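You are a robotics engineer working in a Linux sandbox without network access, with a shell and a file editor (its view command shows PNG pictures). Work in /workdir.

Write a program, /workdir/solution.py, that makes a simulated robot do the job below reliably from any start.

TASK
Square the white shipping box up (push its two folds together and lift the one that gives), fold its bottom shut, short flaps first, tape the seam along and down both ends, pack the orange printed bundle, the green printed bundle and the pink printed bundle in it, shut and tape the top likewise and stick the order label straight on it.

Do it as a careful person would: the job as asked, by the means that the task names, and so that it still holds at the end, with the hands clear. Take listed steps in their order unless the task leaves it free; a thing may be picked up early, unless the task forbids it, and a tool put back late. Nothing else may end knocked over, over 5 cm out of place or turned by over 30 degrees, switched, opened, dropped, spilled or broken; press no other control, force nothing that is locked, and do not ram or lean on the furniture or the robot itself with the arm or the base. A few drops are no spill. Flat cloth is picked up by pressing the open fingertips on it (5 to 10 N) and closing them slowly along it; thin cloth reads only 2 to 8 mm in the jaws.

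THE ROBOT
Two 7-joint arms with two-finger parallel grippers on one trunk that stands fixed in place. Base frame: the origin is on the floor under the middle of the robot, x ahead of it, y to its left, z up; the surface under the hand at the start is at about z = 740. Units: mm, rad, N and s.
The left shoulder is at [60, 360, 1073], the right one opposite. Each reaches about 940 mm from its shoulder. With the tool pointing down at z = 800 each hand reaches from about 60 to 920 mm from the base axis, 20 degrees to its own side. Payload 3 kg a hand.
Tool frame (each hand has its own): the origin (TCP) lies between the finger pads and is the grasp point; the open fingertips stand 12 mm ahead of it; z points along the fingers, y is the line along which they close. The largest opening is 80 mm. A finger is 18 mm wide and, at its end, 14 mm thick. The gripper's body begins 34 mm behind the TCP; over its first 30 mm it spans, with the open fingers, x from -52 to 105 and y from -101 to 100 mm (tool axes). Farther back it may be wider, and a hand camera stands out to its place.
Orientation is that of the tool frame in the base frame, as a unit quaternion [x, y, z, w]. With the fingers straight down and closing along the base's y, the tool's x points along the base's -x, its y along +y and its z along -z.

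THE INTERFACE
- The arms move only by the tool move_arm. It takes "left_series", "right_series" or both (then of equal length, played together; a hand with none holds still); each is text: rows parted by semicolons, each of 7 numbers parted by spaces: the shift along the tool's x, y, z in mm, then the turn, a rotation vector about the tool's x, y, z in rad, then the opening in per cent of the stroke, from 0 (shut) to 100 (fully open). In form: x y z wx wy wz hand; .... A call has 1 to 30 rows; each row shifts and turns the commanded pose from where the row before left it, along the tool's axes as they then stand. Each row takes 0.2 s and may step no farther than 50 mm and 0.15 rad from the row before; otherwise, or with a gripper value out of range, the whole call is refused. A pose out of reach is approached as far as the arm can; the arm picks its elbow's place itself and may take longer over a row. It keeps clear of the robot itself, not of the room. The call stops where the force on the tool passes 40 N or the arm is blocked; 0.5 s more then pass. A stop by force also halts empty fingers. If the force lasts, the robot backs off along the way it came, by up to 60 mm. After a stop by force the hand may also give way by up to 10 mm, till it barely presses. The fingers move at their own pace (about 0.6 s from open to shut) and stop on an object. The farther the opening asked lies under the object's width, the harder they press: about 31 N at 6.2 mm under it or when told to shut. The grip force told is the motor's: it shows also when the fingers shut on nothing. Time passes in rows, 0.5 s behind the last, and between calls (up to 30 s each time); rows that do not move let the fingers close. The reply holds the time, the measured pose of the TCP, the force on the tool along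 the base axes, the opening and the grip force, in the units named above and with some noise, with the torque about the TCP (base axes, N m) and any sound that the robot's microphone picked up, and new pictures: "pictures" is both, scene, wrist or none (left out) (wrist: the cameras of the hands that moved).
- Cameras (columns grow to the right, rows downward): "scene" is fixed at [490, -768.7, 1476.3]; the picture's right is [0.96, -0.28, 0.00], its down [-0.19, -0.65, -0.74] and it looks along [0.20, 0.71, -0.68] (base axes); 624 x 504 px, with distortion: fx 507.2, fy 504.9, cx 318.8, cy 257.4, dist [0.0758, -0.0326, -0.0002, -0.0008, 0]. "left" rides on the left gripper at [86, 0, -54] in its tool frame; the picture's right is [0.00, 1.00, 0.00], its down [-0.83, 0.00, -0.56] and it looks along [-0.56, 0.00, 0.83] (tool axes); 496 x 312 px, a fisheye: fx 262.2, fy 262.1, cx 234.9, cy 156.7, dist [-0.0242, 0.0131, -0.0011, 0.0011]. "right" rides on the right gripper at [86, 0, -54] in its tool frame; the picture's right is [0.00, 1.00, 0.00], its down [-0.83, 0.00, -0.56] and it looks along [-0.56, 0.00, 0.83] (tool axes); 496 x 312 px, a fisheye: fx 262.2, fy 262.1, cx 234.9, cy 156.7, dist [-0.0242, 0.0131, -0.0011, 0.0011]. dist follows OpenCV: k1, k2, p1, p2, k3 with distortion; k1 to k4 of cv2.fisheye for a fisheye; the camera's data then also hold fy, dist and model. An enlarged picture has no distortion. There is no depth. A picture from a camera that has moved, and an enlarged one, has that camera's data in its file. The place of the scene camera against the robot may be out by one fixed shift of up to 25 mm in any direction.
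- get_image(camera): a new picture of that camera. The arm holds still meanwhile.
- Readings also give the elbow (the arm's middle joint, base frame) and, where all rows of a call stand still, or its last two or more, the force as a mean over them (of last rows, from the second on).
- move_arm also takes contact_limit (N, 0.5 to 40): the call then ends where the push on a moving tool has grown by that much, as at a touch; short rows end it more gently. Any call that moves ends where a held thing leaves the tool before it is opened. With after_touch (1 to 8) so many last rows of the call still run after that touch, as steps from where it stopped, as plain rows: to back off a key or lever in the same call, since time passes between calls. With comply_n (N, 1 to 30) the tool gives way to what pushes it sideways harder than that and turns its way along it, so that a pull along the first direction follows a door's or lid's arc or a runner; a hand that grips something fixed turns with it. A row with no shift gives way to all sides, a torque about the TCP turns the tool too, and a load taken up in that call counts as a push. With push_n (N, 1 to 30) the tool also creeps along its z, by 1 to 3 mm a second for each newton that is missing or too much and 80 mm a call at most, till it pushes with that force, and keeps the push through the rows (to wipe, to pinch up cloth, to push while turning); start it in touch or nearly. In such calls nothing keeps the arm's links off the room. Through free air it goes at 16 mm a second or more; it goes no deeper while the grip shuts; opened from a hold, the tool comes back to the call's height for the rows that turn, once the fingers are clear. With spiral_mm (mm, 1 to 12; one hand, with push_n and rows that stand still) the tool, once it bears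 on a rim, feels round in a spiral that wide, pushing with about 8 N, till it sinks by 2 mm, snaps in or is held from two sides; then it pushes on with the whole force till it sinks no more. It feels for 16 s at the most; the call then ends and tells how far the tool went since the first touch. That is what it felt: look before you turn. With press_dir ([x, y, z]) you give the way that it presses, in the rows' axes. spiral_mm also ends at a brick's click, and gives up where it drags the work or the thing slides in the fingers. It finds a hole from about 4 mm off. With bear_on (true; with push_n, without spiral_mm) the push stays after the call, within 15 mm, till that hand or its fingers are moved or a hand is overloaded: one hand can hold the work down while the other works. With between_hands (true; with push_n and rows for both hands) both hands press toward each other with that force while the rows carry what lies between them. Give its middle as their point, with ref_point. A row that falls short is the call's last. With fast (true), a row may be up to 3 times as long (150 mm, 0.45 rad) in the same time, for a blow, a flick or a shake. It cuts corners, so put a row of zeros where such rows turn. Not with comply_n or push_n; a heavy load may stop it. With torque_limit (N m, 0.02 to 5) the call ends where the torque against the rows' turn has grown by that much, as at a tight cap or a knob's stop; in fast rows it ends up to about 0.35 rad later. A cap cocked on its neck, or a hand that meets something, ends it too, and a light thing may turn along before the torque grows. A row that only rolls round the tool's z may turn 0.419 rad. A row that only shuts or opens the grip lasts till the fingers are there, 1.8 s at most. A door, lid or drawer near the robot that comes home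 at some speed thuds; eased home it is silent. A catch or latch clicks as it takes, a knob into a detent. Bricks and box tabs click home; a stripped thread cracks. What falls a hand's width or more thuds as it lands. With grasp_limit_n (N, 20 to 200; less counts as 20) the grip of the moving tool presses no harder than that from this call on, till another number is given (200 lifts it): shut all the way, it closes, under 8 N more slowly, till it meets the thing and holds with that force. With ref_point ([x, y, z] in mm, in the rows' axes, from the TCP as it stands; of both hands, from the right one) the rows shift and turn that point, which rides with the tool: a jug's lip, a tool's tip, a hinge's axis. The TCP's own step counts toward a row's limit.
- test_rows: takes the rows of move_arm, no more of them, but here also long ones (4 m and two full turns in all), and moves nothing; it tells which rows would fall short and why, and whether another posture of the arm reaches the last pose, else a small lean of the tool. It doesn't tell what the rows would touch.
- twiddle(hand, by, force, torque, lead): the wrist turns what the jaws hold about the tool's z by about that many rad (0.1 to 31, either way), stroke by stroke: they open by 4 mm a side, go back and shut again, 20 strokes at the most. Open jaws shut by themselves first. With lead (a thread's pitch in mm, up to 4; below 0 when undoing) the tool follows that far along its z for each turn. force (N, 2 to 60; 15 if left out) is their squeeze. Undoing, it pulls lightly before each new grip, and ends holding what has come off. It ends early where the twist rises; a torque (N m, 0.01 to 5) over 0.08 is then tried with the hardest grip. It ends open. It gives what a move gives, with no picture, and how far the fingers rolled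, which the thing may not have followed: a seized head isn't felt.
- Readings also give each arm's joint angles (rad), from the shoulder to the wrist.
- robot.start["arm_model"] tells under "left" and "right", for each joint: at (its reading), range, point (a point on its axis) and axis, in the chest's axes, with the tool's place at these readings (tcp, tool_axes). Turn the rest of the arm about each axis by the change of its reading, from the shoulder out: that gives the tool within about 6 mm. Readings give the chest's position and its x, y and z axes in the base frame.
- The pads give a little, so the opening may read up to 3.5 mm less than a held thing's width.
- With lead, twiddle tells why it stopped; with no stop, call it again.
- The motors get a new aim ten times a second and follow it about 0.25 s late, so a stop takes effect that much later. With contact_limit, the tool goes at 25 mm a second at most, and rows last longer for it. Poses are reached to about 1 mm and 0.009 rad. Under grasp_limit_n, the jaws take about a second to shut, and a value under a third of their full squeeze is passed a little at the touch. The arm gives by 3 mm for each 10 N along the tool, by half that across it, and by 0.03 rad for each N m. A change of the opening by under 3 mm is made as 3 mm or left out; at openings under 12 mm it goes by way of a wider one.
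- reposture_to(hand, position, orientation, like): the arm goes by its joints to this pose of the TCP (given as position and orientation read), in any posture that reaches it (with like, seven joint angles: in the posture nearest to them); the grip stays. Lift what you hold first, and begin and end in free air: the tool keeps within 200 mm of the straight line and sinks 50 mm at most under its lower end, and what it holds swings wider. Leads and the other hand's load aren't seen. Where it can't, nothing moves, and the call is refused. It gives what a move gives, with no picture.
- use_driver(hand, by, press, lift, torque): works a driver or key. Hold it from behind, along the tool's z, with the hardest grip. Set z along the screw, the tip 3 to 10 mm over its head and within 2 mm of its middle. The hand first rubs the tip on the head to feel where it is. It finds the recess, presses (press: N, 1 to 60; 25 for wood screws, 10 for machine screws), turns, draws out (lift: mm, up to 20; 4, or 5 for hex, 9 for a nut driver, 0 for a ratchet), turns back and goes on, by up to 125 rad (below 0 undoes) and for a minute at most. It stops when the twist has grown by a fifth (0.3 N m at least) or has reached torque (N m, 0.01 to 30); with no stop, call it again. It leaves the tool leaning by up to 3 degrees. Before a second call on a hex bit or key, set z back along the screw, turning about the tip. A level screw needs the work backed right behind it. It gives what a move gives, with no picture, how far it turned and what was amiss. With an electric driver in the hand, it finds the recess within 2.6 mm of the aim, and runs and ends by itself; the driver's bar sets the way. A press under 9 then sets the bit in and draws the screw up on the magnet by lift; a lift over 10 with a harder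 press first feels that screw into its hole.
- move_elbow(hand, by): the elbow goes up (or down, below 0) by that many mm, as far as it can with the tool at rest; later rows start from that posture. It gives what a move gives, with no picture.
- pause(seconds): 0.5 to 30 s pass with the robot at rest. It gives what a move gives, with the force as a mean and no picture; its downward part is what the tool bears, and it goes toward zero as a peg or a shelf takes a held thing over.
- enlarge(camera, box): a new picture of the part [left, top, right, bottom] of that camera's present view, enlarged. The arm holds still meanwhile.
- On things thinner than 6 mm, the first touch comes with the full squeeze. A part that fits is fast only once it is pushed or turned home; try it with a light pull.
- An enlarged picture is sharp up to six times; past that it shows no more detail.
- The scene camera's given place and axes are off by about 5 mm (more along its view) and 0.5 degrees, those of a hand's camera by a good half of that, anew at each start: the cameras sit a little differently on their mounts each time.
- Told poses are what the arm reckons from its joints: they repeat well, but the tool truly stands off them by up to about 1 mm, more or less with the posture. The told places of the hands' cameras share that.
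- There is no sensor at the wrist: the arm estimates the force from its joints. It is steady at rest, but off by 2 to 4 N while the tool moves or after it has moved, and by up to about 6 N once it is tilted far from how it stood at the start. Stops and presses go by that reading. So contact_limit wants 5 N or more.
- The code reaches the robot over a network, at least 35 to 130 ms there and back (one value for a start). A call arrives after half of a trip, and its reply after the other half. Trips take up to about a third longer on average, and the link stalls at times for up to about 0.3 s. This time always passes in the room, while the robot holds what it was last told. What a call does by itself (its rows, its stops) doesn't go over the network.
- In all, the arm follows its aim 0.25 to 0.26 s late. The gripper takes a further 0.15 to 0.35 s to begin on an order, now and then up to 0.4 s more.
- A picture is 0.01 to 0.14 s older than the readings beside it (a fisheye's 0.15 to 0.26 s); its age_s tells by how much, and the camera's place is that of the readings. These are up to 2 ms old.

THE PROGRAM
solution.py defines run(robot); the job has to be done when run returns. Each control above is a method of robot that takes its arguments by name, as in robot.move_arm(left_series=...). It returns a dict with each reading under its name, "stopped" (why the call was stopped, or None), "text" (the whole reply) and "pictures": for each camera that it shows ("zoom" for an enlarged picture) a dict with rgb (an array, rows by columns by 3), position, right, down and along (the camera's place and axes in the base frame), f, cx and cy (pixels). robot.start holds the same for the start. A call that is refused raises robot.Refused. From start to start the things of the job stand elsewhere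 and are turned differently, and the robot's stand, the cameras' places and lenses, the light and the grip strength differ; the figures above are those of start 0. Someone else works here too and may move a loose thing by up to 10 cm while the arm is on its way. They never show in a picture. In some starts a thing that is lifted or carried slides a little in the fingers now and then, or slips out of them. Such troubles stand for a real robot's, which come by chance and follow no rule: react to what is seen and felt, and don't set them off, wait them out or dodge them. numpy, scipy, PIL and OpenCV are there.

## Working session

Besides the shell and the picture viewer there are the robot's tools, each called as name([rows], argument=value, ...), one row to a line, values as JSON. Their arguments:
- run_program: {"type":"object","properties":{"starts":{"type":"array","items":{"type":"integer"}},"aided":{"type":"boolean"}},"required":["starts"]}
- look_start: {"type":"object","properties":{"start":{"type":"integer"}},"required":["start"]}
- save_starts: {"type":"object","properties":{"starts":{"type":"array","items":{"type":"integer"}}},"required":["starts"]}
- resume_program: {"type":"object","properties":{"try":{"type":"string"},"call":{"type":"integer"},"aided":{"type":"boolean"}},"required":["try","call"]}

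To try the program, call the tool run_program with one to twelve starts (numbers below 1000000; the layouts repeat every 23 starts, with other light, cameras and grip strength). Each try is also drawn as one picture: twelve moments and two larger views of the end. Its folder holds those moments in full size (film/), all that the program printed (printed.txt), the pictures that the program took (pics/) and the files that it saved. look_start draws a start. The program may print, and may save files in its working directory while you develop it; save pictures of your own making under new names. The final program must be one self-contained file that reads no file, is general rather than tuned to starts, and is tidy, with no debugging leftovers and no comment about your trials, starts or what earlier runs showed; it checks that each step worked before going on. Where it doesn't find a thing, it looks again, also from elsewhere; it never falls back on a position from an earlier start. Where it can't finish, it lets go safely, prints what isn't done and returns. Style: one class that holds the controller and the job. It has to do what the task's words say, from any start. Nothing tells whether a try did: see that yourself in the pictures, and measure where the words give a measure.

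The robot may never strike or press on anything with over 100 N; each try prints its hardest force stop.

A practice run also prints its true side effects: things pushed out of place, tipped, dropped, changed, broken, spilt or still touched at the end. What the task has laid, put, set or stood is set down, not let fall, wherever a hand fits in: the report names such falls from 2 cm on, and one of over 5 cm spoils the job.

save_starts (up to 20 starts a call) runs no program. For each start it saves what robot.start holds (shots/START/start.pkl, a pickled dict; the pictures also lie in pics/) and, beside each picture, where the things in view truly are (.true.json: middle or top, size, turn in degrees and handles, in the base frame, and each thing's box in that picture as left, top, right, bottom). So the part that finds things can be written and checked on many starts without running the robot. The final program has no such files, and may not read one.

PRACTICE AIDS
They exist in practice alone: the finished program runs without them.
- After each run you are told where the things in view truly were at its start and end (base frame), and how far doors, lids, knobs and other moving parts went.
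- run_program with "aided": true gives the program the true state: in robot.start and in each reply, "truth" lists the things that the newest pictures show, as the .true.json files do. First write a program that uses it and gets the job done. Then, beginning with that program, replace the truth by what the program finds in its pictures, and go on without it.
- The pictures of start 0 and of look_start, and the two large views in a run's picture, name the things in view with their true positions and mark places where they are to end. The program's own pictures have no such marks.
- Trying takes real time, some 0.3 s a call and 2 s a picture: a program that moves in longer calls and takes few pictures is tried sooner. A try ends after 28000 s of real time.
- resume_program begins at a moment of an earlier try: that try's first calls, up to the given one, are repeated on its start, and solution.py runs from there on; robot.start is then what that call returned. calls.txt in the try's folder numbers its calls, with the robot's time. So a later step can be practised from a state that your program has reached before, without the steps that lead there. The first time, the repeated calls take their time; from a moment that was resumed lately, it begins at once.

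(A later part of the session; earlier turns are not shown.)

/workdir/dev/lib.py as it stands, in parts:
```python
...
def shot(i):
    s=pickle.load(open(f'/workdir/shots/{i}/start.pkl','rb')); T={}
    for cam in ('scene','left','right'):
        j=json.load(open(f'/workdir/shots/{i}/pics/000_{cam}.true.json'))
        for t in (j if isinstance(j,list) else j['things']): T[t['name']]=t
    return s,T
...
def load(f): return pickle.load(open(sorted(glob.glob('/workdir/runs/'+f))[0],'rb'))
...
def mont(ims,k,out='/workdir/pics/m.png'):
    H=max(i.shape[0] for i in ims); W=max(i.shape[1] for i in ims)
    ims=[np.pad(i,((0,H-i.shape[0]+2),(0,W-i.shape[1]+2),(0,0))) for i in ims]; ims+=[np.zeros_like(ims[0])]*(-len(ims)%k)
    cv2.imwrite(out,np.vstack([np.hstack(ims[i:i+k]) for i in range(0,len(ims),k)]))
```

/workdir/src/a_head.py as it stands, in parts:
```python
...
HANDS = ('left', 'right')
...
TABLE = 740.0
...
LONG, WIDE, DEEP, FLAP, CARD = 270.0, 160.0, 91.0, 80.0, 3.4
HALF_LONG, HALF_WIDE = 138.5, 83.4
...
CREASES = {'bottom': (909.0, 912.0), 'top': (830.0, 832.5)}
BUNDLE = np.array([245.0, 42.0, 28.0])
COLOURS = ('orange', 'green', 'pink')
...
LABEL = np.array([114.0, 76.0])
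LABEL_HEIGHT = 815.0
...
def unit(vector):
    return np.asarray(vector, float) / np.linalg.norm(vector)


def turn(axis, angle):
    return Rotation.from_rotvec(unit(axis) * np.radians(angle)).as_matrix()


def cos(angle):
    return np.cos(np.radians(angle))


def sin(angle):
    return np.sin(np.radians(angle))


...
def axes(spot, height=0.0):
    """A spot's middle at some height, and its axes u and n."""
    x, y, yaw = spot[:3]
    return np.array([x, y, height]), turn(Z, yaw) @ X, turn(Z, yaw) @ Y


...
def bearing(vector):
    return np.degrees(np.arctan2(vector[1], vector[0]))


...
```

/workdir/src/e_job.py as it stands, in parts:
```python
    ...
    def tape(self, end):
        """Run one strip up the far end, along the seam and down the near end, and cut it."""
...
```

View /workdir/pics/m.png

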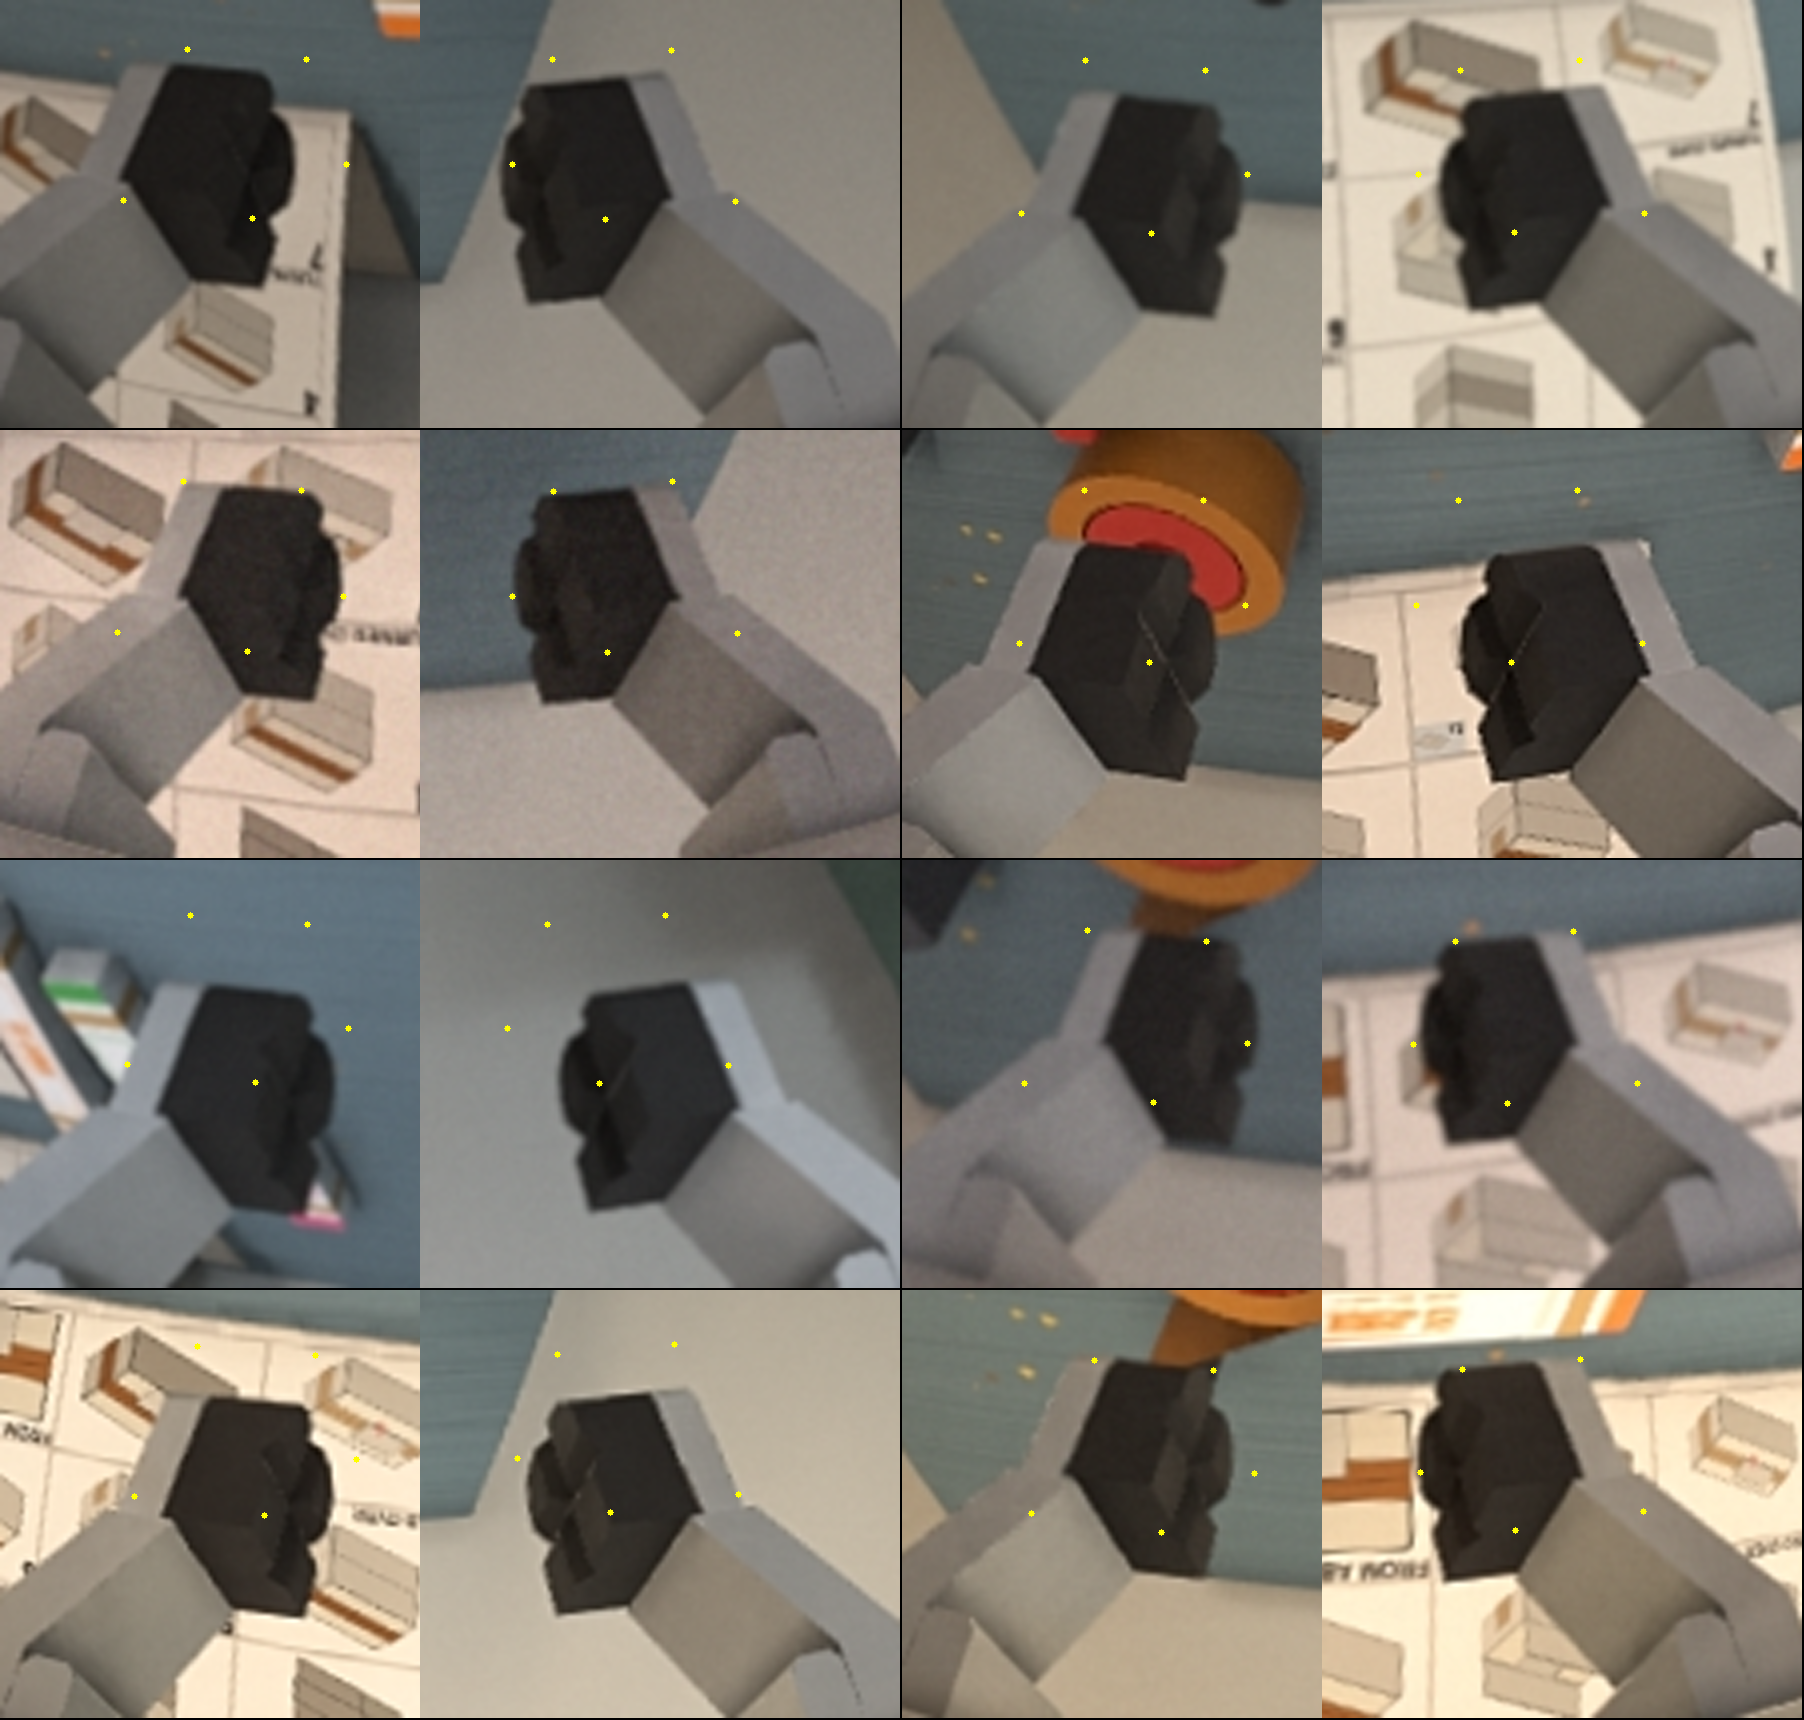

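```bash
cd /workdir; cat > src/b_vision.py <<'E'
# ---------------------------------------------------------------- finding things
# A model is a list of features (tone, points, inward) in a thing's own axes. With
# inward given, the tone steps up across the points; with None, it is high at them.

def project(picture, points):
    """The columns and rows at which a hand's fisheye sees points."""
    view = np.array([picture['right'], picture['down'], picture['along']], np.float32)
    x, y, z = np.moveaxis((points - picture['position']).astype(np.float32) @ view.T, -1, 0)
    radius = np.hypot(x, y) + np.float32(1e-6)
    angle = np.arctan2(radius, z)
    scale = angle * np.polyval(np.float32([*picture['dist'][3::-1], 1.0]), angle * angle) / radius
    return picture['f'] * x * scale + picture['cx'], picture['fy'] * y * scale + picture['cy']


def tones(rgb):
    """Maps of a picture's brightness and colours, scaled so that 1 is a clear difference."""
    red, green, blue = np.log(cv2.GaussianBlur(rgb.astype(np.float32), (0, 0), 0.6) + 8.0).transpose(2, 0, 1)
    hues = {'orange': np.minimum(red - green, green - blue), 'pink': np.minimum(red, blue) - green,
            'green': green - np.maximum(red, blue), 'red': red - green - np.abs(green - blue)}
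    return {'light': red / 0.25, 'blue': (blue - red) / 0.2,
            'rim': cv2.morphologyEx(red - blue, cv2.MORPH_TOPHAT, np.ones((7, 7))) / 0.25 - 0.25,
            **{hue: np.maximum(level - 0.1, 0.0) / 0.2 for hue, level in hues.items()}}


def sample(picture, tone, points, spread=0):
    """A tone at points (rows, columns, 3), its peaks widened by spread pixels; NaN out of view."""
    maps = picture['tones']
    if spread and (tone, spread) not in maps:
        maps[tone, spread] = cv2.GaussianBlur(cv2.dilate(maps[tone], np.ones((2 * spread - 1,) * 2)), (0, 0), spread / 2)
    columns, rows = project(picture, points)
    return cv2.remap(maps[tone, spread] if spread else maps[tone], columns.astype(np.float32), rows.astype(np.float32),
                     cv2.INTER_LINEAR, borderMode=cv2.BORDER_CONSTANT, borderValue=np.nan)


def match(pictures, model, poses, width):
    """How well a model fits, from 0 to 1, at each pose (x, y, yaw, rise), to within width."""
    def placed(points):
        cosine, sine = cos(poses[:, 2:3]), sin(poses[:, 2:3])
        return np.stack([poses[:, :1] + cosine * points[:, 0] - sine * points[:, 1],
                         poses[:, 1:2] + sine * points[:, 0] + cosine * points[:, 1], poses[:, 3:4] + points[:, 2]], -1)

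    total = seen = 0.0
    for tone, points, inward in model:
        spots = [placed(points)] if inward is None else [placed(points + side * width * inward) for side in (1, -1)]
        for picture in pictures:
            if inward is None:
                level = sample(picture, tone, spots[0], max(1, round(width)))
            else:
                level = sample(picture, tone, spots[0]) - sample(picture, tone, spots[1])
            total, seen = total + np.nansum(np.tanh(level), 1), seen + np.isfinite(level).sum(1)
    return total / np.maximum(seen, sum(len(points) for _, points, _ in model))


def fit(pictures, build, guess, spans, step=8.0):
    """Search the poses (x, y, yaw, rise, shape) within spans of a guess; return the best and its match."""
    size = max(np.hypot(*points[:, :2].T).max() for _, points, _ in build(guess[4]))
    scale = np.array([1.0, 1.0, 70.0 / size, 1.0, 0.5])

    def grid(centre, counts, pace):
        lines = [value + pace * unit_step * np.arange(-count, count + 1)
                 for value, count, unit_step in zip(centre, counts, scale)]
        return np.stack(np.meshgrid(*lines), -1).reshape(-1, 5)

    def scores(poses, width):
        result = np.zeros(len(poses))
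        for shape in np.unique(poses[:, 4]):
            same = np.flatnonzero(poses[:, 4] == shape)
            for part in np.array_split(same, len(same) // 2000 + 1):
                result[part] = match(pictures, build(shape), poses[part].astype(np.float32), width)
        return result

    poses = grid(guess, np.round(np.array(spans) / scale / step).astype(int), step)
    rough, found = scores(poses, 0.9 * step), []
    for _ in range(4):
        pose = poses[np.argmax(rough)]
        rough[np.abs((poses - pose) / scale).max(1) < 2.1 * step] = -1.0
        for pace, width in (step / 2, 0.7 * step), (step / 4, 0.4 * step), (step / 8, step / 4), (step / 20, step / 4):
            for _ in range(6):
                near = grid(pose, np.sign(spans).astype(int), pace)
                before, pose = pose, near[np.argmax(scores(near, width))]
                if np.allclose(before, pose):
                    break
        found.append((pose, scores(pose[None], 0.4 * step)[0]))
    return max(found, key=lambda each: each[1])


def edge(tone, start, end, inward=None, count=10):
    return tone, np.linspace(start, end, 2 * count + 1)[1::2], None if inward is None else unit(inward)


def sides(tone, half_long, half_wide, height, count, middle=(0.0, 0.0)):
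    """The two edges along x of a level rectangle."""
    return [edge(tone, *([middle[0] + end * half_long, middle[1] + side * half_wide, height] for end in (-1, 1)), -side * Y, count)
            for side in (-1, 1)]


def ends(tone, half_long, half_wide, height, count, middle=(0.0, 0.0)):
    """The two edges along y of a level rectangle."""
    return [edge(tone, *([middle[0] + end * half_long, middle[1] + side * half_wide, height] for side in (-1, 1)), -end * X, count)
            for end in (-1, 1)]


def outline(tone, half_long, half_wide, height, count, middle=(0.0, 0.0)):
    return (sides(tone, half_long, half_wide, height, count, middle)
            + ends(tone, half_long, half_wide, height, count, middle))


def pads_model(opening):
    """The dark pads against the grey fingers, for a hand that points down with its camera behind."""
    features = []
    for side in -1, 1:
        tip, heel, far = np.array([[-9.0, 9.3, -11.0], [-9.0, 9.3, 4.5], [9.0, 9.3, 4.5]]) * [1, side, 1] + side * opening / 2 * Y
        features += [edge('light', tip, heel, side * Y, 6), edge('light', heel, far, side * Y + Z, 6),
                     edge('light', tip, tip - 7.0 * side * Y, -Z, 4)]
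    return features


def flat_model(_):
    return outline('light', (LONG + WIDE) / 2, FLAP + DEEP / 2, TABLE + 10.0, 14)


def sleeve_model(corner):
    """The top wall of the sleeve as it lies."""
    return outline('light', LONG / 2, FLAP + DEEP / 2, TABLE + CARD + WIDE * sin(corner), 12, (WIDE / 2 * cos(corner), 0.0))


def rims(height, corner, short):
    """The brown cut edges of flaps that stand upright."""
    across = (WIDE + CARD) / 2 * np.array([cos(corner), sin(corner), 0.0])
    pairs = [(side * across, 131.0 * X) for side in (-1, 1)] + [(end * 136.0 * X, 0.94 * across) for end in (-1, 1) if short]
    return [edge('rim', height * Z + middle - half, height * Z + middle + half, count=14) for middle, half in pairs]


def upturned_model(corner):
    return rims(CREASES['bottom'][1] + FLAP, corner, True)


def half_shut_model(_):
    """Upside down, with the short flaps folded in."""
    flaps = [ends('light', FLAP / 2, 50.0, CREASES['bottom'][0], 7, (end * (LONG - FLAP) / 2, 0.0)) for end in (-1, 1)]
    return rims(CREASES['bottom'][1] + FLAP, 90.0, False) + flaps[0] + flaps[1]


def upright_model(_):
    return rims(CREASES['top'][1] + FLAP, 90.0, True)


def spread_model(angle):
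    """Upright, with the long flaps bent out by an angle."""
    features = []
    for side in -1, 1:
        out, crease = sin(angle) * side * Y + cos(angle) * Z, side * (WIDE + CARD) / 2 * Y + CREASES['top'][1] * Z
        for start in crease, crease + FLAP * out:
            features.append(edge('light', start - 125.0 * X, start + 125.0 * X, out if start is crease else -out))
        features += [edge('light', crease + 133.0 * end * X, crease + 133.0 * end * X + FLAP * out, -end * X, 7) for end in (-1, 1)]
    return features


def shut_model(height):
    """The white top on either side of the tape."""
    return (sides('light', 130.0, HALF_WIDE - 1.0, height, 12)
            + ends('light', 136.0, 22.0, height, 6, (0.0, -56.0)) + ends('light', 136.0, 22.0, height, 6, (0.0, 56.0)))


def bundle_model(colour, height, bare=True):
    """The coloured end caps, and the long sides where they show against the table."""
    caps = [outline(colour, 8.6, BUNDLE[1] / 2, height, 3, (end * 114.0, 0.0)) for end in (-1, 1)]
    return caps[0] + caps[1] + (sides('light', 100.0, BUNDLE[1] / 2, height, 6) if bare else [])


def gun_model(_):
    """The red handle and the red hub of the roll."""
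    around = np.array([turn(Z, angle) @ X for angle in range(0, 360, 18)])
    return sides('red', 55.0, 10.0, 784.0, 10, (5.0, 0.0)) + [('red', [130.0, 28.0, 798.0] + 36.5 * around, -around)]


def label_model(_):
    return outline('light', LABEL[0] / 2, LABEL[1] / 2, LABEL_HEIGHT, 8)


def table_model(_):
    return [edge('blue', [0.0, -600.0, TABLE], [0.0, 600.0, TABLE], X, 80)]


E
cd dev; cat >> lib.py <<'E'
def prep(c, off=None):
    c=dict(c); c['tones']=tones(c['rgb']); c['position']=np.array(c['position'],float)
    if off is not None: c['position']=c['position']+np.array([c['right'],c['down'],c['along']]).T@off
    return c
def calib(c, p, R, w):
    c=prep(c); yaw=bearing(-R[:,0])
    pose,q=fit([c],lambda _:pads_model(w),[p[0],p[1],yaw,p[2],0],[10,10,0,10,0],2.0)
    d=p-pose[[0,1,3]]
    return np.array([c['right'],c['down'],c['along']])@d,q
def calibs(s):
    return {h:calib(s['pictures'][h],np.array(s[h+'_position']),Rotation.from_quat(s[h+'_orientation']).as_matrix(),s[h+'_width']) for h in HANDS}
def draw(c,model,pose,k=1):
    im=cv2.resize(np.ascontiguousarray(c['rgb'][:,:,::-1]),None,fx=k,fy=k,interpolation=cv2.INTER_CUBIC)
    for _,P,_ in model:
        x,y=project(c,P@turn(Z,pose[2]).T+[pose[0],pose[1],pose[3]])
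        for a,b in zip(x,y): cv2.circle(im,(int((a+.5)*k),int((b+.5)*k)),1,(0,255,255),-1)
    return im
E
cat > t6.py <<'E'
from lib import *
O=[];ims=[]
for i in range(20):
    s,T=shot(i); t=time.time(); C=calibs(s)
    print(i,*['%s %.2f'%C[h] for h in HANDS],'%.1fs'%(time.time()-t)); O+=[C[h][0] for h in HANDS]
    if i<3:
      for h in HANDS:
        c=prep(s['pictures'][h],C[h][0]); p=s[h+'_position']
        im=draw(c,pads_model(80),[p[0],p[1],0,p[2]],4)[205*4:300*4,60*4:420*4]; ims.append(np.hstack([im[:,:420],im[:,-480:]]))
print(np.mean(O,0),np.std(O,0)); mont(ims,2)
E
python3 t6.py
```

```text
0 [3.65 0.08 4.23] 1.00 [-1.   -1.74  1.84] 0.99 0.1s
1 [ 0.    0.15 -2.62] 1.00 [-0.9  -1.76  9.98] 1.00 0.1s
2 [-2.25 -3.65  9.12] 1.00 [-1.   -0.25 -4.7 ] 0.98 0.1s
3 [ 0.65 -2.82  4.13] 1.00 [1.6  1.27 0.08] 0.99 0.1s
4 [-0.65  1.04  3.62] 1.00 [-0.6  -1.76  2.13] 0.99 0.1s
5 [-1.6  -1.34 -5.15] 1.00 [-2.1  -1.49 -4.65] 1.00 0.1s
6 [-0.5  -2.36  3.65] 0.99 [ 1.35  0.77 -2.02] 0.99 0.1s
7 [-1.51  3.67  0.38] 0.99 [ 2.6  -1.35 -2.91] 0.98 0.1s
8 [-1.25  1.86 -8.23] 0.99 [-1.15  1.92 -4.14] 1.00 0.1s
9 [ 1.6  -1.99  3.73] 0.99 [1.1  0.59 1.8 ] 1.00 0.1s
10 [-2.9  -3.56  0.6 ] 1.00 [-2.4  -0.29 -8.62] 1.00 0.1s
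11 [-0.65  1.12  1.73] 0.99 [-0.01 -4.23 -8.16] 1.00 0.1s
12 [ 1.    0.71 -1.94] 1.00 [-0.75 -1.31 -2.52] 0.99 0.1s
13 [-0.35  0.14  1.31] 1.00 [ 0.5  -3.57 -2.31] 1.00 0.1s
14 [-2.25 -0.09 -0.49] 1.00 [ 2.36 -0.29  6.45] 0.94 0.1s
15 [ 1.59 -3.94  2.95] 1.00 [-0.35 -1.27 -0.08] 0.99 0.1s
16 [-0.1  -0.63  1.81] 1.00 [-1.    0.55 -5.07] 0.99 0.1s
17 [ 0.75 -4.72 -1.51] 1.00 [ 2.35 -0.02  1.19] 0.99 0.1s
18 [ 1.76 -6.82  8.96] 1.00 [-2.65  0.23  2.76] 1.00 0.1s
19 [2.   1.55 2.44] 1.00 [-0.   -4.6  -0.52] 0.99 0.1s
[-0.08 -1.01  0.23] [1.58 2.16 4.42]
```

View /workdir/pics/m.png

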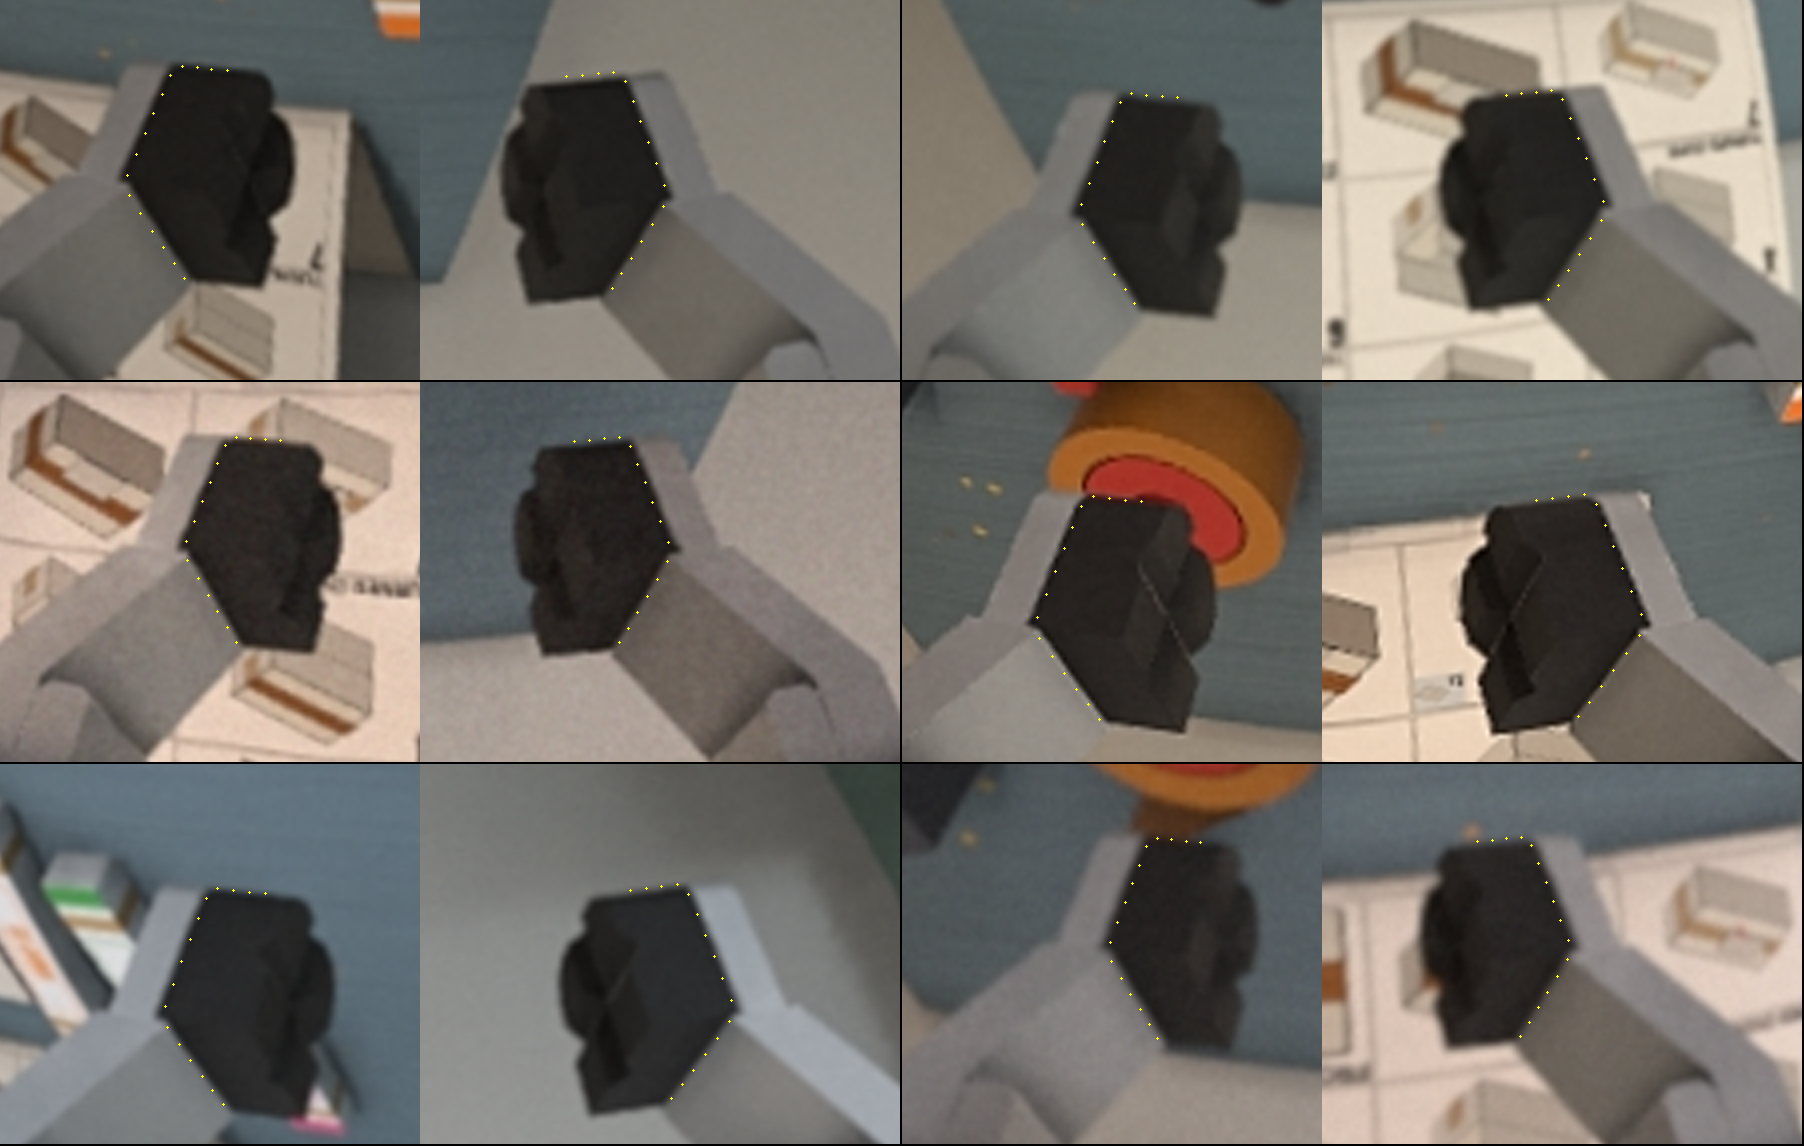

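```bash
cd /workdir/dev; sed -i 's/\[\[-9.0, 9.3, -11.0\], \[-9.0, 9.3, 4.5\], \[9.0, 9.3, 4.5\]\]/[[-9.0, 9.3, -12.0], [-9.0, 9.3, 3.5], [9.0, 9.3, 3.5]]/' ../src/b_vision.py; cat >> lib.py <<'E'
def truths(T):
    o={}
    for c in COLOURS:
        t=T.get(c+' printed bundle')
        if t: o[c]=np.array([*t['centre'][:2],t['yaw']])
    t=T.get('red tape gun')
    if t: o['gun']=np.array([*t['handles'][0][:2],t['yaw']])
    t=T.get('order label')
    if t: o['label']=np.array([*t['centre'][:2],t['yaw']+90])
    t=T.get('white shipping box inside')
    if t: c, u, n = axes([*t['top'][:2], t['yaw']]); o['flat']=np.array([*(c + 80 * u + 40 * n)[:2], t['yaw']])
    return o
def builder(k): return {'gun':gun_model,'label':label_model,'flat':flat_model}.get(k, lambda _:bundle_model(k,768.))
def err(p,t): e=p[:3]-t[:3]; e[2]=(e[2]+90)%180-90; return e
E
cat > t7.py <<'E'
from lib import *
E={}
for i in range(20):
    s,T=shot(i); C=calibs(s); 
    for k,t in truths(T).items():
        for h in HANDS:
            for mode in (0,1):
                c=prep(s['pictures'][h],C[h][0]*mode); M=builder(k)(0)
                x,y=project(c,np.vstack([P for _,P,_ in M])@turn(Z,t[2]).T+[t[0],t[1],0])
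                if x.min()<10 or x.max()>486 or y.min()<5 or y.max()>225: continue
                p,q=fit([c],builder(k),[*t,0,0],[8,8,3,0,0])
                E.setdefault((k if k not in COLOURS else 'bundle',mode),[]).append([*err(p,t),q])
for k in sorted(E): e=np.array(E[k]); print(k,len(e),'mean',e.mean(0),'sd',e.std(0),'max',np.abs(e[:,:3]).max(0),'qmin',e[:,3].min())
E
python3 t7.py
```

```text
('bundle', 0) 13 mean [-1.14 -1.82 -0.25  0.86] sd [2.45 5.   0.34 0.07] max [ 4.6  13.    0.57] qmin 0.7548021740383573
('bundle', 1) 13 mean [-2.17 -1.23 -0.29  0.9 ] sd [1.3  1.61 0.3  0.06] max [4.   5.6  0.57] qmin 0.7804891798231337
('flat', 0) 11 mean [-2.49 -0.67  0.19  0.8 ] sd [2.24 2.56 0.55 0.12] max [5.4  4.4  1.26] qmin 0.5047653062002999
('flat', 1) 11 mean [-2.76 -1.47  0.41  0.86] sd [1.9  1.73 0.4  0.05] max [6.6  4.   1.26] qmin 0.7673559188842773
('gun', 0) 7 mean [-6.11  2.57 -0.74  0.81] sd [2.71 2.86 0.38 0.07] max [9.   7.6  1.24] qmin 0.6980436325073243
('gun', 1) 7 mean [-7.46  3.83 -0.86  0.81] sd [2.11 1.31 0.38 0.07] max [9.6  5.   1.24] qmin 0.701565170288086
('label', 0) 4 mean [ 1.1  -2.9  -0.53  0.99] sd [3.26 4.8  0.38 0.01] max [ 4.4  10.    1.06] qmin 0.9691441655158997
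('label', 1) 4 mean [-1.5  -0.35 -0.37  0.99] sd [2.59 1.47 0.23 0.01] max [5.6  2.   0.64] qmin 0.984107494354248
```

```bash
cd /workdir/dev; cat > t8.py <<'E'
from lib import *
from scipy.optimize import minimize
V=[]
for i in range(20):
    s,T=shot(i); C=calibs(s); t=truths(T)
    for h in HANDS: V.append((prep(s['pictures'][h],C[h][0]),t))
for r,i in (('050_start0',0),('061_start1',1),('061_start2',2),('061_start3',3),('061_start5',5)):
    s,T=shot(i); C=calibs(s); d=load(r+'/v01*')
    for h in HANDS: V.append((prep(d['pictures'][h],C[h][0]),truths(T)))
for r,i,sp in (('050_start0',0,[649,-347,2]),('060_start0',0,[652,-346,-2]),('061_start2',2,[660,-332,5])):
    s,T=shot(i); C=calibs(s); d=load(r+'/v*_gun.pkl'); V.append((prep(d['pictures']['right'],C['right'][0]),{'gun':np.array(sp)}))
E={}; G=[]
for c,tt in V:
    for k,t in tt.items():
        M=builder(k)(0); x,y=project(c,np.vstack([P for _,P,_ in M])@turn(Z,t[2]).T+[t[0],t[1],0])
        if k=='gun' and 30<x.min() and x.max()<466 and y.max()<240 and y.min()>-30: G.append((c,t))
        if x.min()<10 or x.max()>486 or y.min()<5 or y.max()>235 or k=='gun': continue
        p,q=fit([c],builder(k),[*t,0,0],[8,8,3,8,0]); p0,_=fit([c],builder(k),[*t,0,0],[8,8,3,0,0])
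        E.setdefault(k if k not in COLOURS else 'bundle',[]).append([*err(p0,t),*err(p,t),p[3]])
for k in sorted(E): e=np.array(E[k]); print(k,len(e),'mean',e.mean(0),'sd',e.std(0))
around = np.array([turn(Z, angle) @ X for angle in range(0, 360, 18)])
def f(p,which):
    M=[('red',p[:3]+p[3]*around,-around)] if which else sides('red',55,p[3],p[2],10,(5,p[1]))
    return -np.mean([match([c],M,np.array([[t[0]-2.2,t[1],t[2],0]]),4.)[0] for c,t in G])
for w,p in ((1,[130,28,798,36.5]),(0,[0,0,784,10])):
    p=np.array(p,float); r=minimize(f,p,args=(w,),method='Nelder-Mead',options=dict(initial_simplex=np.vstack([p,p+4*np.eye(4)]))); print(len(G),r.x,r.fun)
E
python3 t8.py
```

```text
bundle 46 mean [-2.72 -1.82 -0.27 -2.33 -1.56 -0.2  -0.66] sd [2.   2.21 0.47 2.42 2.83 0.5  3.21]
flat 20 mean [-2.83 -1.21  0.43 -2.1  -0.36  0.29 -2.16] sd [2.23 1.72 0.43 2.6  1.3  0.38 1.98]
label 11 mean [ -2.42   0.31  -0.37 -11.35   9.49  -0.58  10.05] sd [2.28 1.73 0.37 4.56 2.9  0.44 3.81]
14 [131.69  25.26 791.61  34.67] -0.9894983427865164
14 [ 17.41  -1.46 767.3   14.19] -0.9201376744679042
```

```bash
cd /workdir/dev; python3 - <<'E'
s=open('../src/b_vision.py').read()
s=s.replace("[[-9.0, 9.3, -12.0], [-9.0, 9.3, 3.5], [9.0, 9.3, 3.5]]","[[-8.0, 9.3, -11.5], [-8.0, 9.3, 4.0], [10.0, 9.3, 4.0]]")
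s=s.replace("sides('red', 55.0, 10.0, 784.0, 10, (5.0, 0.0)) + [('red', [130.0, 28.0, 798.0] + 36.5 * around, -around)]","sides('red', 55.0, 11.5, 774.0, 10, (5.0, 0.0)) + [('red', [131.0, 26.0, 793.0] + 35.5 * around, -around)]")
open('../src/b_vision.py','w').write(s)
E
cat >> lib.py <<'E'
STATES={'flat':(flat_model,0,0),'sleeve':(sleeve_model,75,20),'upturned':(upturned_model,90,16),'half':(half_shut_model,0,0),'shutb':(shut_model,913.7,0),'upright':(upright_model,0,0),'spread':(spread_model,78,0),'shutt':(shut_model,834.5,0)}
_C={}
def cal(i):
    if i not in _C: _C[i]=calibs(shot(i)[0])
    return _C[i]
E
cat > t9.py <<'E'
from lib import *
for r,i in (('050_start0',0),('061_start1',1),('061_start2',2),('061_start3',3),('061_start5',5)):
    s,T=shot(i); d=load(r+'/v01*'); P=[prep(d['pictures'][h],cal(i)[h][0]) for h in HANDS]; tt=truths(T); o=[]; t0=time.time()
    for k,g,sp,st in [('flat',[720,0,-90],[130,220,28],12),('gun',[700,-340,0],[160,220,35],8),('label',[800,-520,0],[220,220,40],8)]+[(c,[770,230,0],[230,470,90],9) for c in COLOURS]:
        p,q=fit(P,builder(k),[*g,0,0],[*sp,0,0],st); o.append('%s %s %.2f'%(k,err(p,tt[k]).round(0) if k in tt else p[:3],q))
    print(i,*o,'%.0fs'%(time.time()-t0))
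L=[('050_start0',0,'v02*',[703,-10,-90]),('050_start0',0,'v07*',[608,-7.1,-90]),('061_start2',2,'v*sleeve*',[610,-15.4,-90]),('061_start3',3,'v*sleeve*',[606,-64.7,-90]),('061_start2',2,'v05*',[652,-15.4,-90]),('061_start2',2,'v07*',[653,-14.6,-90]),('061_start2',2,'v08*',[654.9,-54,-20]),
 ('061_start2',2,'v*shut*',[656.6,-53.8,-19]),('061_start2',2,'v*upright*',[658.6,-54.8,-19]),('060_start0',0,'v37*',[661.3,-45.7,-21]),('060_start0',0,'v53*',[663.3,-45.7,-21])]
for r,i,f,t in L:
    d=load(r+'/'+f); P=[prep(d['pictures'][h],cal(i)[h][0]) for h in HANDS]; o=[]; t0=time.time(); R={}
    for k,(b,s0,ds) in STATES.items():
        R[k]=fit(P,b,[t[0]+23,t[1]-31,t[2]+4,0,s0],[110,110,16,0,ds],10)
    k=max(R,key=lambda k:R[k][1]); print(r,f,k,err(R[k][0],np.array(t)),R[k][0][4],*['%s %.2f'%(k,R[k][1]) for k in R],'%.0fs'%(time.time()-t0))
E
python3 t9.py
```

```text
0 flat [-2. -1.  1.] 0.94 gun [-2. -2.  1.] 0.87 label [ 2. -2.  0.] 0.99 orange [-2. -2. -0.] 0.82 green [-2. -2. -1.] 0.74 pink [ 0. -1. -1.] 0.64 7s
1 flat [-2.  0.  1.] 0.97 gun [ 697.2  -424.6    -2.24] 0.92 label [-1.  1. -1.] 1.00 orange [-2. -1. -0.] 0.89 green [-3. -1.  0.] 0.81 pink [-2. -1. -1.] 0.65 7s
2 flat [-3. -0.  1.] 0.97 gun [-4. -1.  0.] 0.96 label [-4.  1. -0.] 0.99 orange [-2. -1. -0.] 0.82 green [-2. -1. -0.] 0.75 pink [-2. -2.  0.] 0.62 7s
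3 flat [-1. -3.  0.] 0.94 gun [-4. -1. -0.] 0.88 label [-2.  0.  0.] 1.00 orange [-2. -2. -0.] 0.76 green [ 0. -3. -1.] 0.82 pink [ 0. -5. -0.] 0.49 8s
5 flat [-2. -1.  1.] 0.81 gun [ 2. -3. -0.] 0.79 label [-0. -2.  4.] 0.59 orange [-4.  0.  0.] 0.55 green [-4. -1.  0.] 0.59 pink [-3. -2. -0.] 0.47 7s
050_start0 v02* flat [2.25 1.   0.06] 0.0 flat 0.98 sleeve 0.35 upturned 0.10 half 0.23 shutb 0.38 upright 0.03 spread 0.27 shutt 0.43 1s
050_start0 v07* sleeve [  0.5  -68.5   -0.25] 113.75 flat 0.31 sleeve 0.78 upturned 0.03 half 0.10 shutb 0.32 upright 0.05 spread 0.27 shutt 0.44 1s
061_start2 v*sleeve* sleeve [-2.   -5.25 -0.43] 65.0 flat 0.30 sleeve 0.81 upturned 0.07 half 0.18 shutb 0.32 upright 0.06 spread 0.24 shutt 0.49 1s
061_start3 v*sleeve* sleeve [-2.   -3.5  -0.25] 58.125 flat 0.36 sleeve 0.80 upturned 0.10 half 0.14 shutb 0.33 upright 0.16 spread 0.25 shutt 0.38 2s
061_start2 v05* sleeve [-4.5  72.75  0.56] 51.875 flat 0.15 sleeve 0.43 upturned 0.33 half 0.30 shutb 0.23 upright 0.16 spread 0.24 shutt 0.31 1s
061_start2 v07* half [-2.    0.25  0.06] 0.0 flat 0.33 sleeve 0.51 upturned 0.19 half 0.70 shutb 0.48 upright 0.13 spread 0.25 shutt 0.37 2s
061_start2 v08* half [-2.5  -0.25 -0.18] 0.0 flat 0.30 sleeve 0.32 upturned 0.23 half 0.68 shutb 0.46 upright 0.14 spread 0.22 shutt 0.26 2s
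061_start2 v*shut* shutb [-2.5   1.5  -0.52] 913.7 flat 0.31 sleeve 0.43 upturned 0.04 half 0.15 shutb 0.85 upright 0.09 spread 0.28 shutt 0.32 1s
061_start2 v*upright* shutb [-3.25  5.75  0.5 ] 913.7 flat 0.24 sleeve 0.31 upturned 0.10 half 0.11 shutb 0.38 upright 0.32 spread 0.33 shutt 0.37 1s
060_start0 v37* spread [ 1.75  1.5  -0.29] 78.0 flat 0.39 sleeve 0.48 upturned 0.15 half 0.19 shutb 0.45 upright 0.17 spread 0.88 shutt 0.61 1s
060_start0 v53* shutt [ 1.75  1.   -0.18] 834.5 flat 0.38 sleeve 0.26 upturned 0.20 half 0.17 shutb 0.32 upright 0.07 spread 0.33 shutt 0.97 1s
```

```bash
cd /workdir/dev; cat > t10.py <<'E'
from lib import *
ims=[]
for r,i,f,t,M in [('061_start2',2,'v05*',[652,-15.4,-90,0],upturned_model(90)),('061_start2',2,'v*upright*',[658.6,-54.8,-19,0],upright_model(0)),('050_start0',0,'v11*',None,None)]:
    d=load(r+'/'+f)
    for h in HANDS[:2 if t else 0]:
        c=prep(d['pictures'][h],cal(i)[h][0])
        a=draw(c,M,t,2)[100:620,230:780]; b=cv2.resize(np.clip(c['tones']['rim']*128+64,0,255).astype(np.uint8),None,fx=2,fy=2)[100:620,230:780]
        ims+=[a,cv2.cvtColor(b,cv2.COLOR_GRAY2BGR)]
mont(ims,4)
E
python3 t10.py
```

```text
(no output)
```

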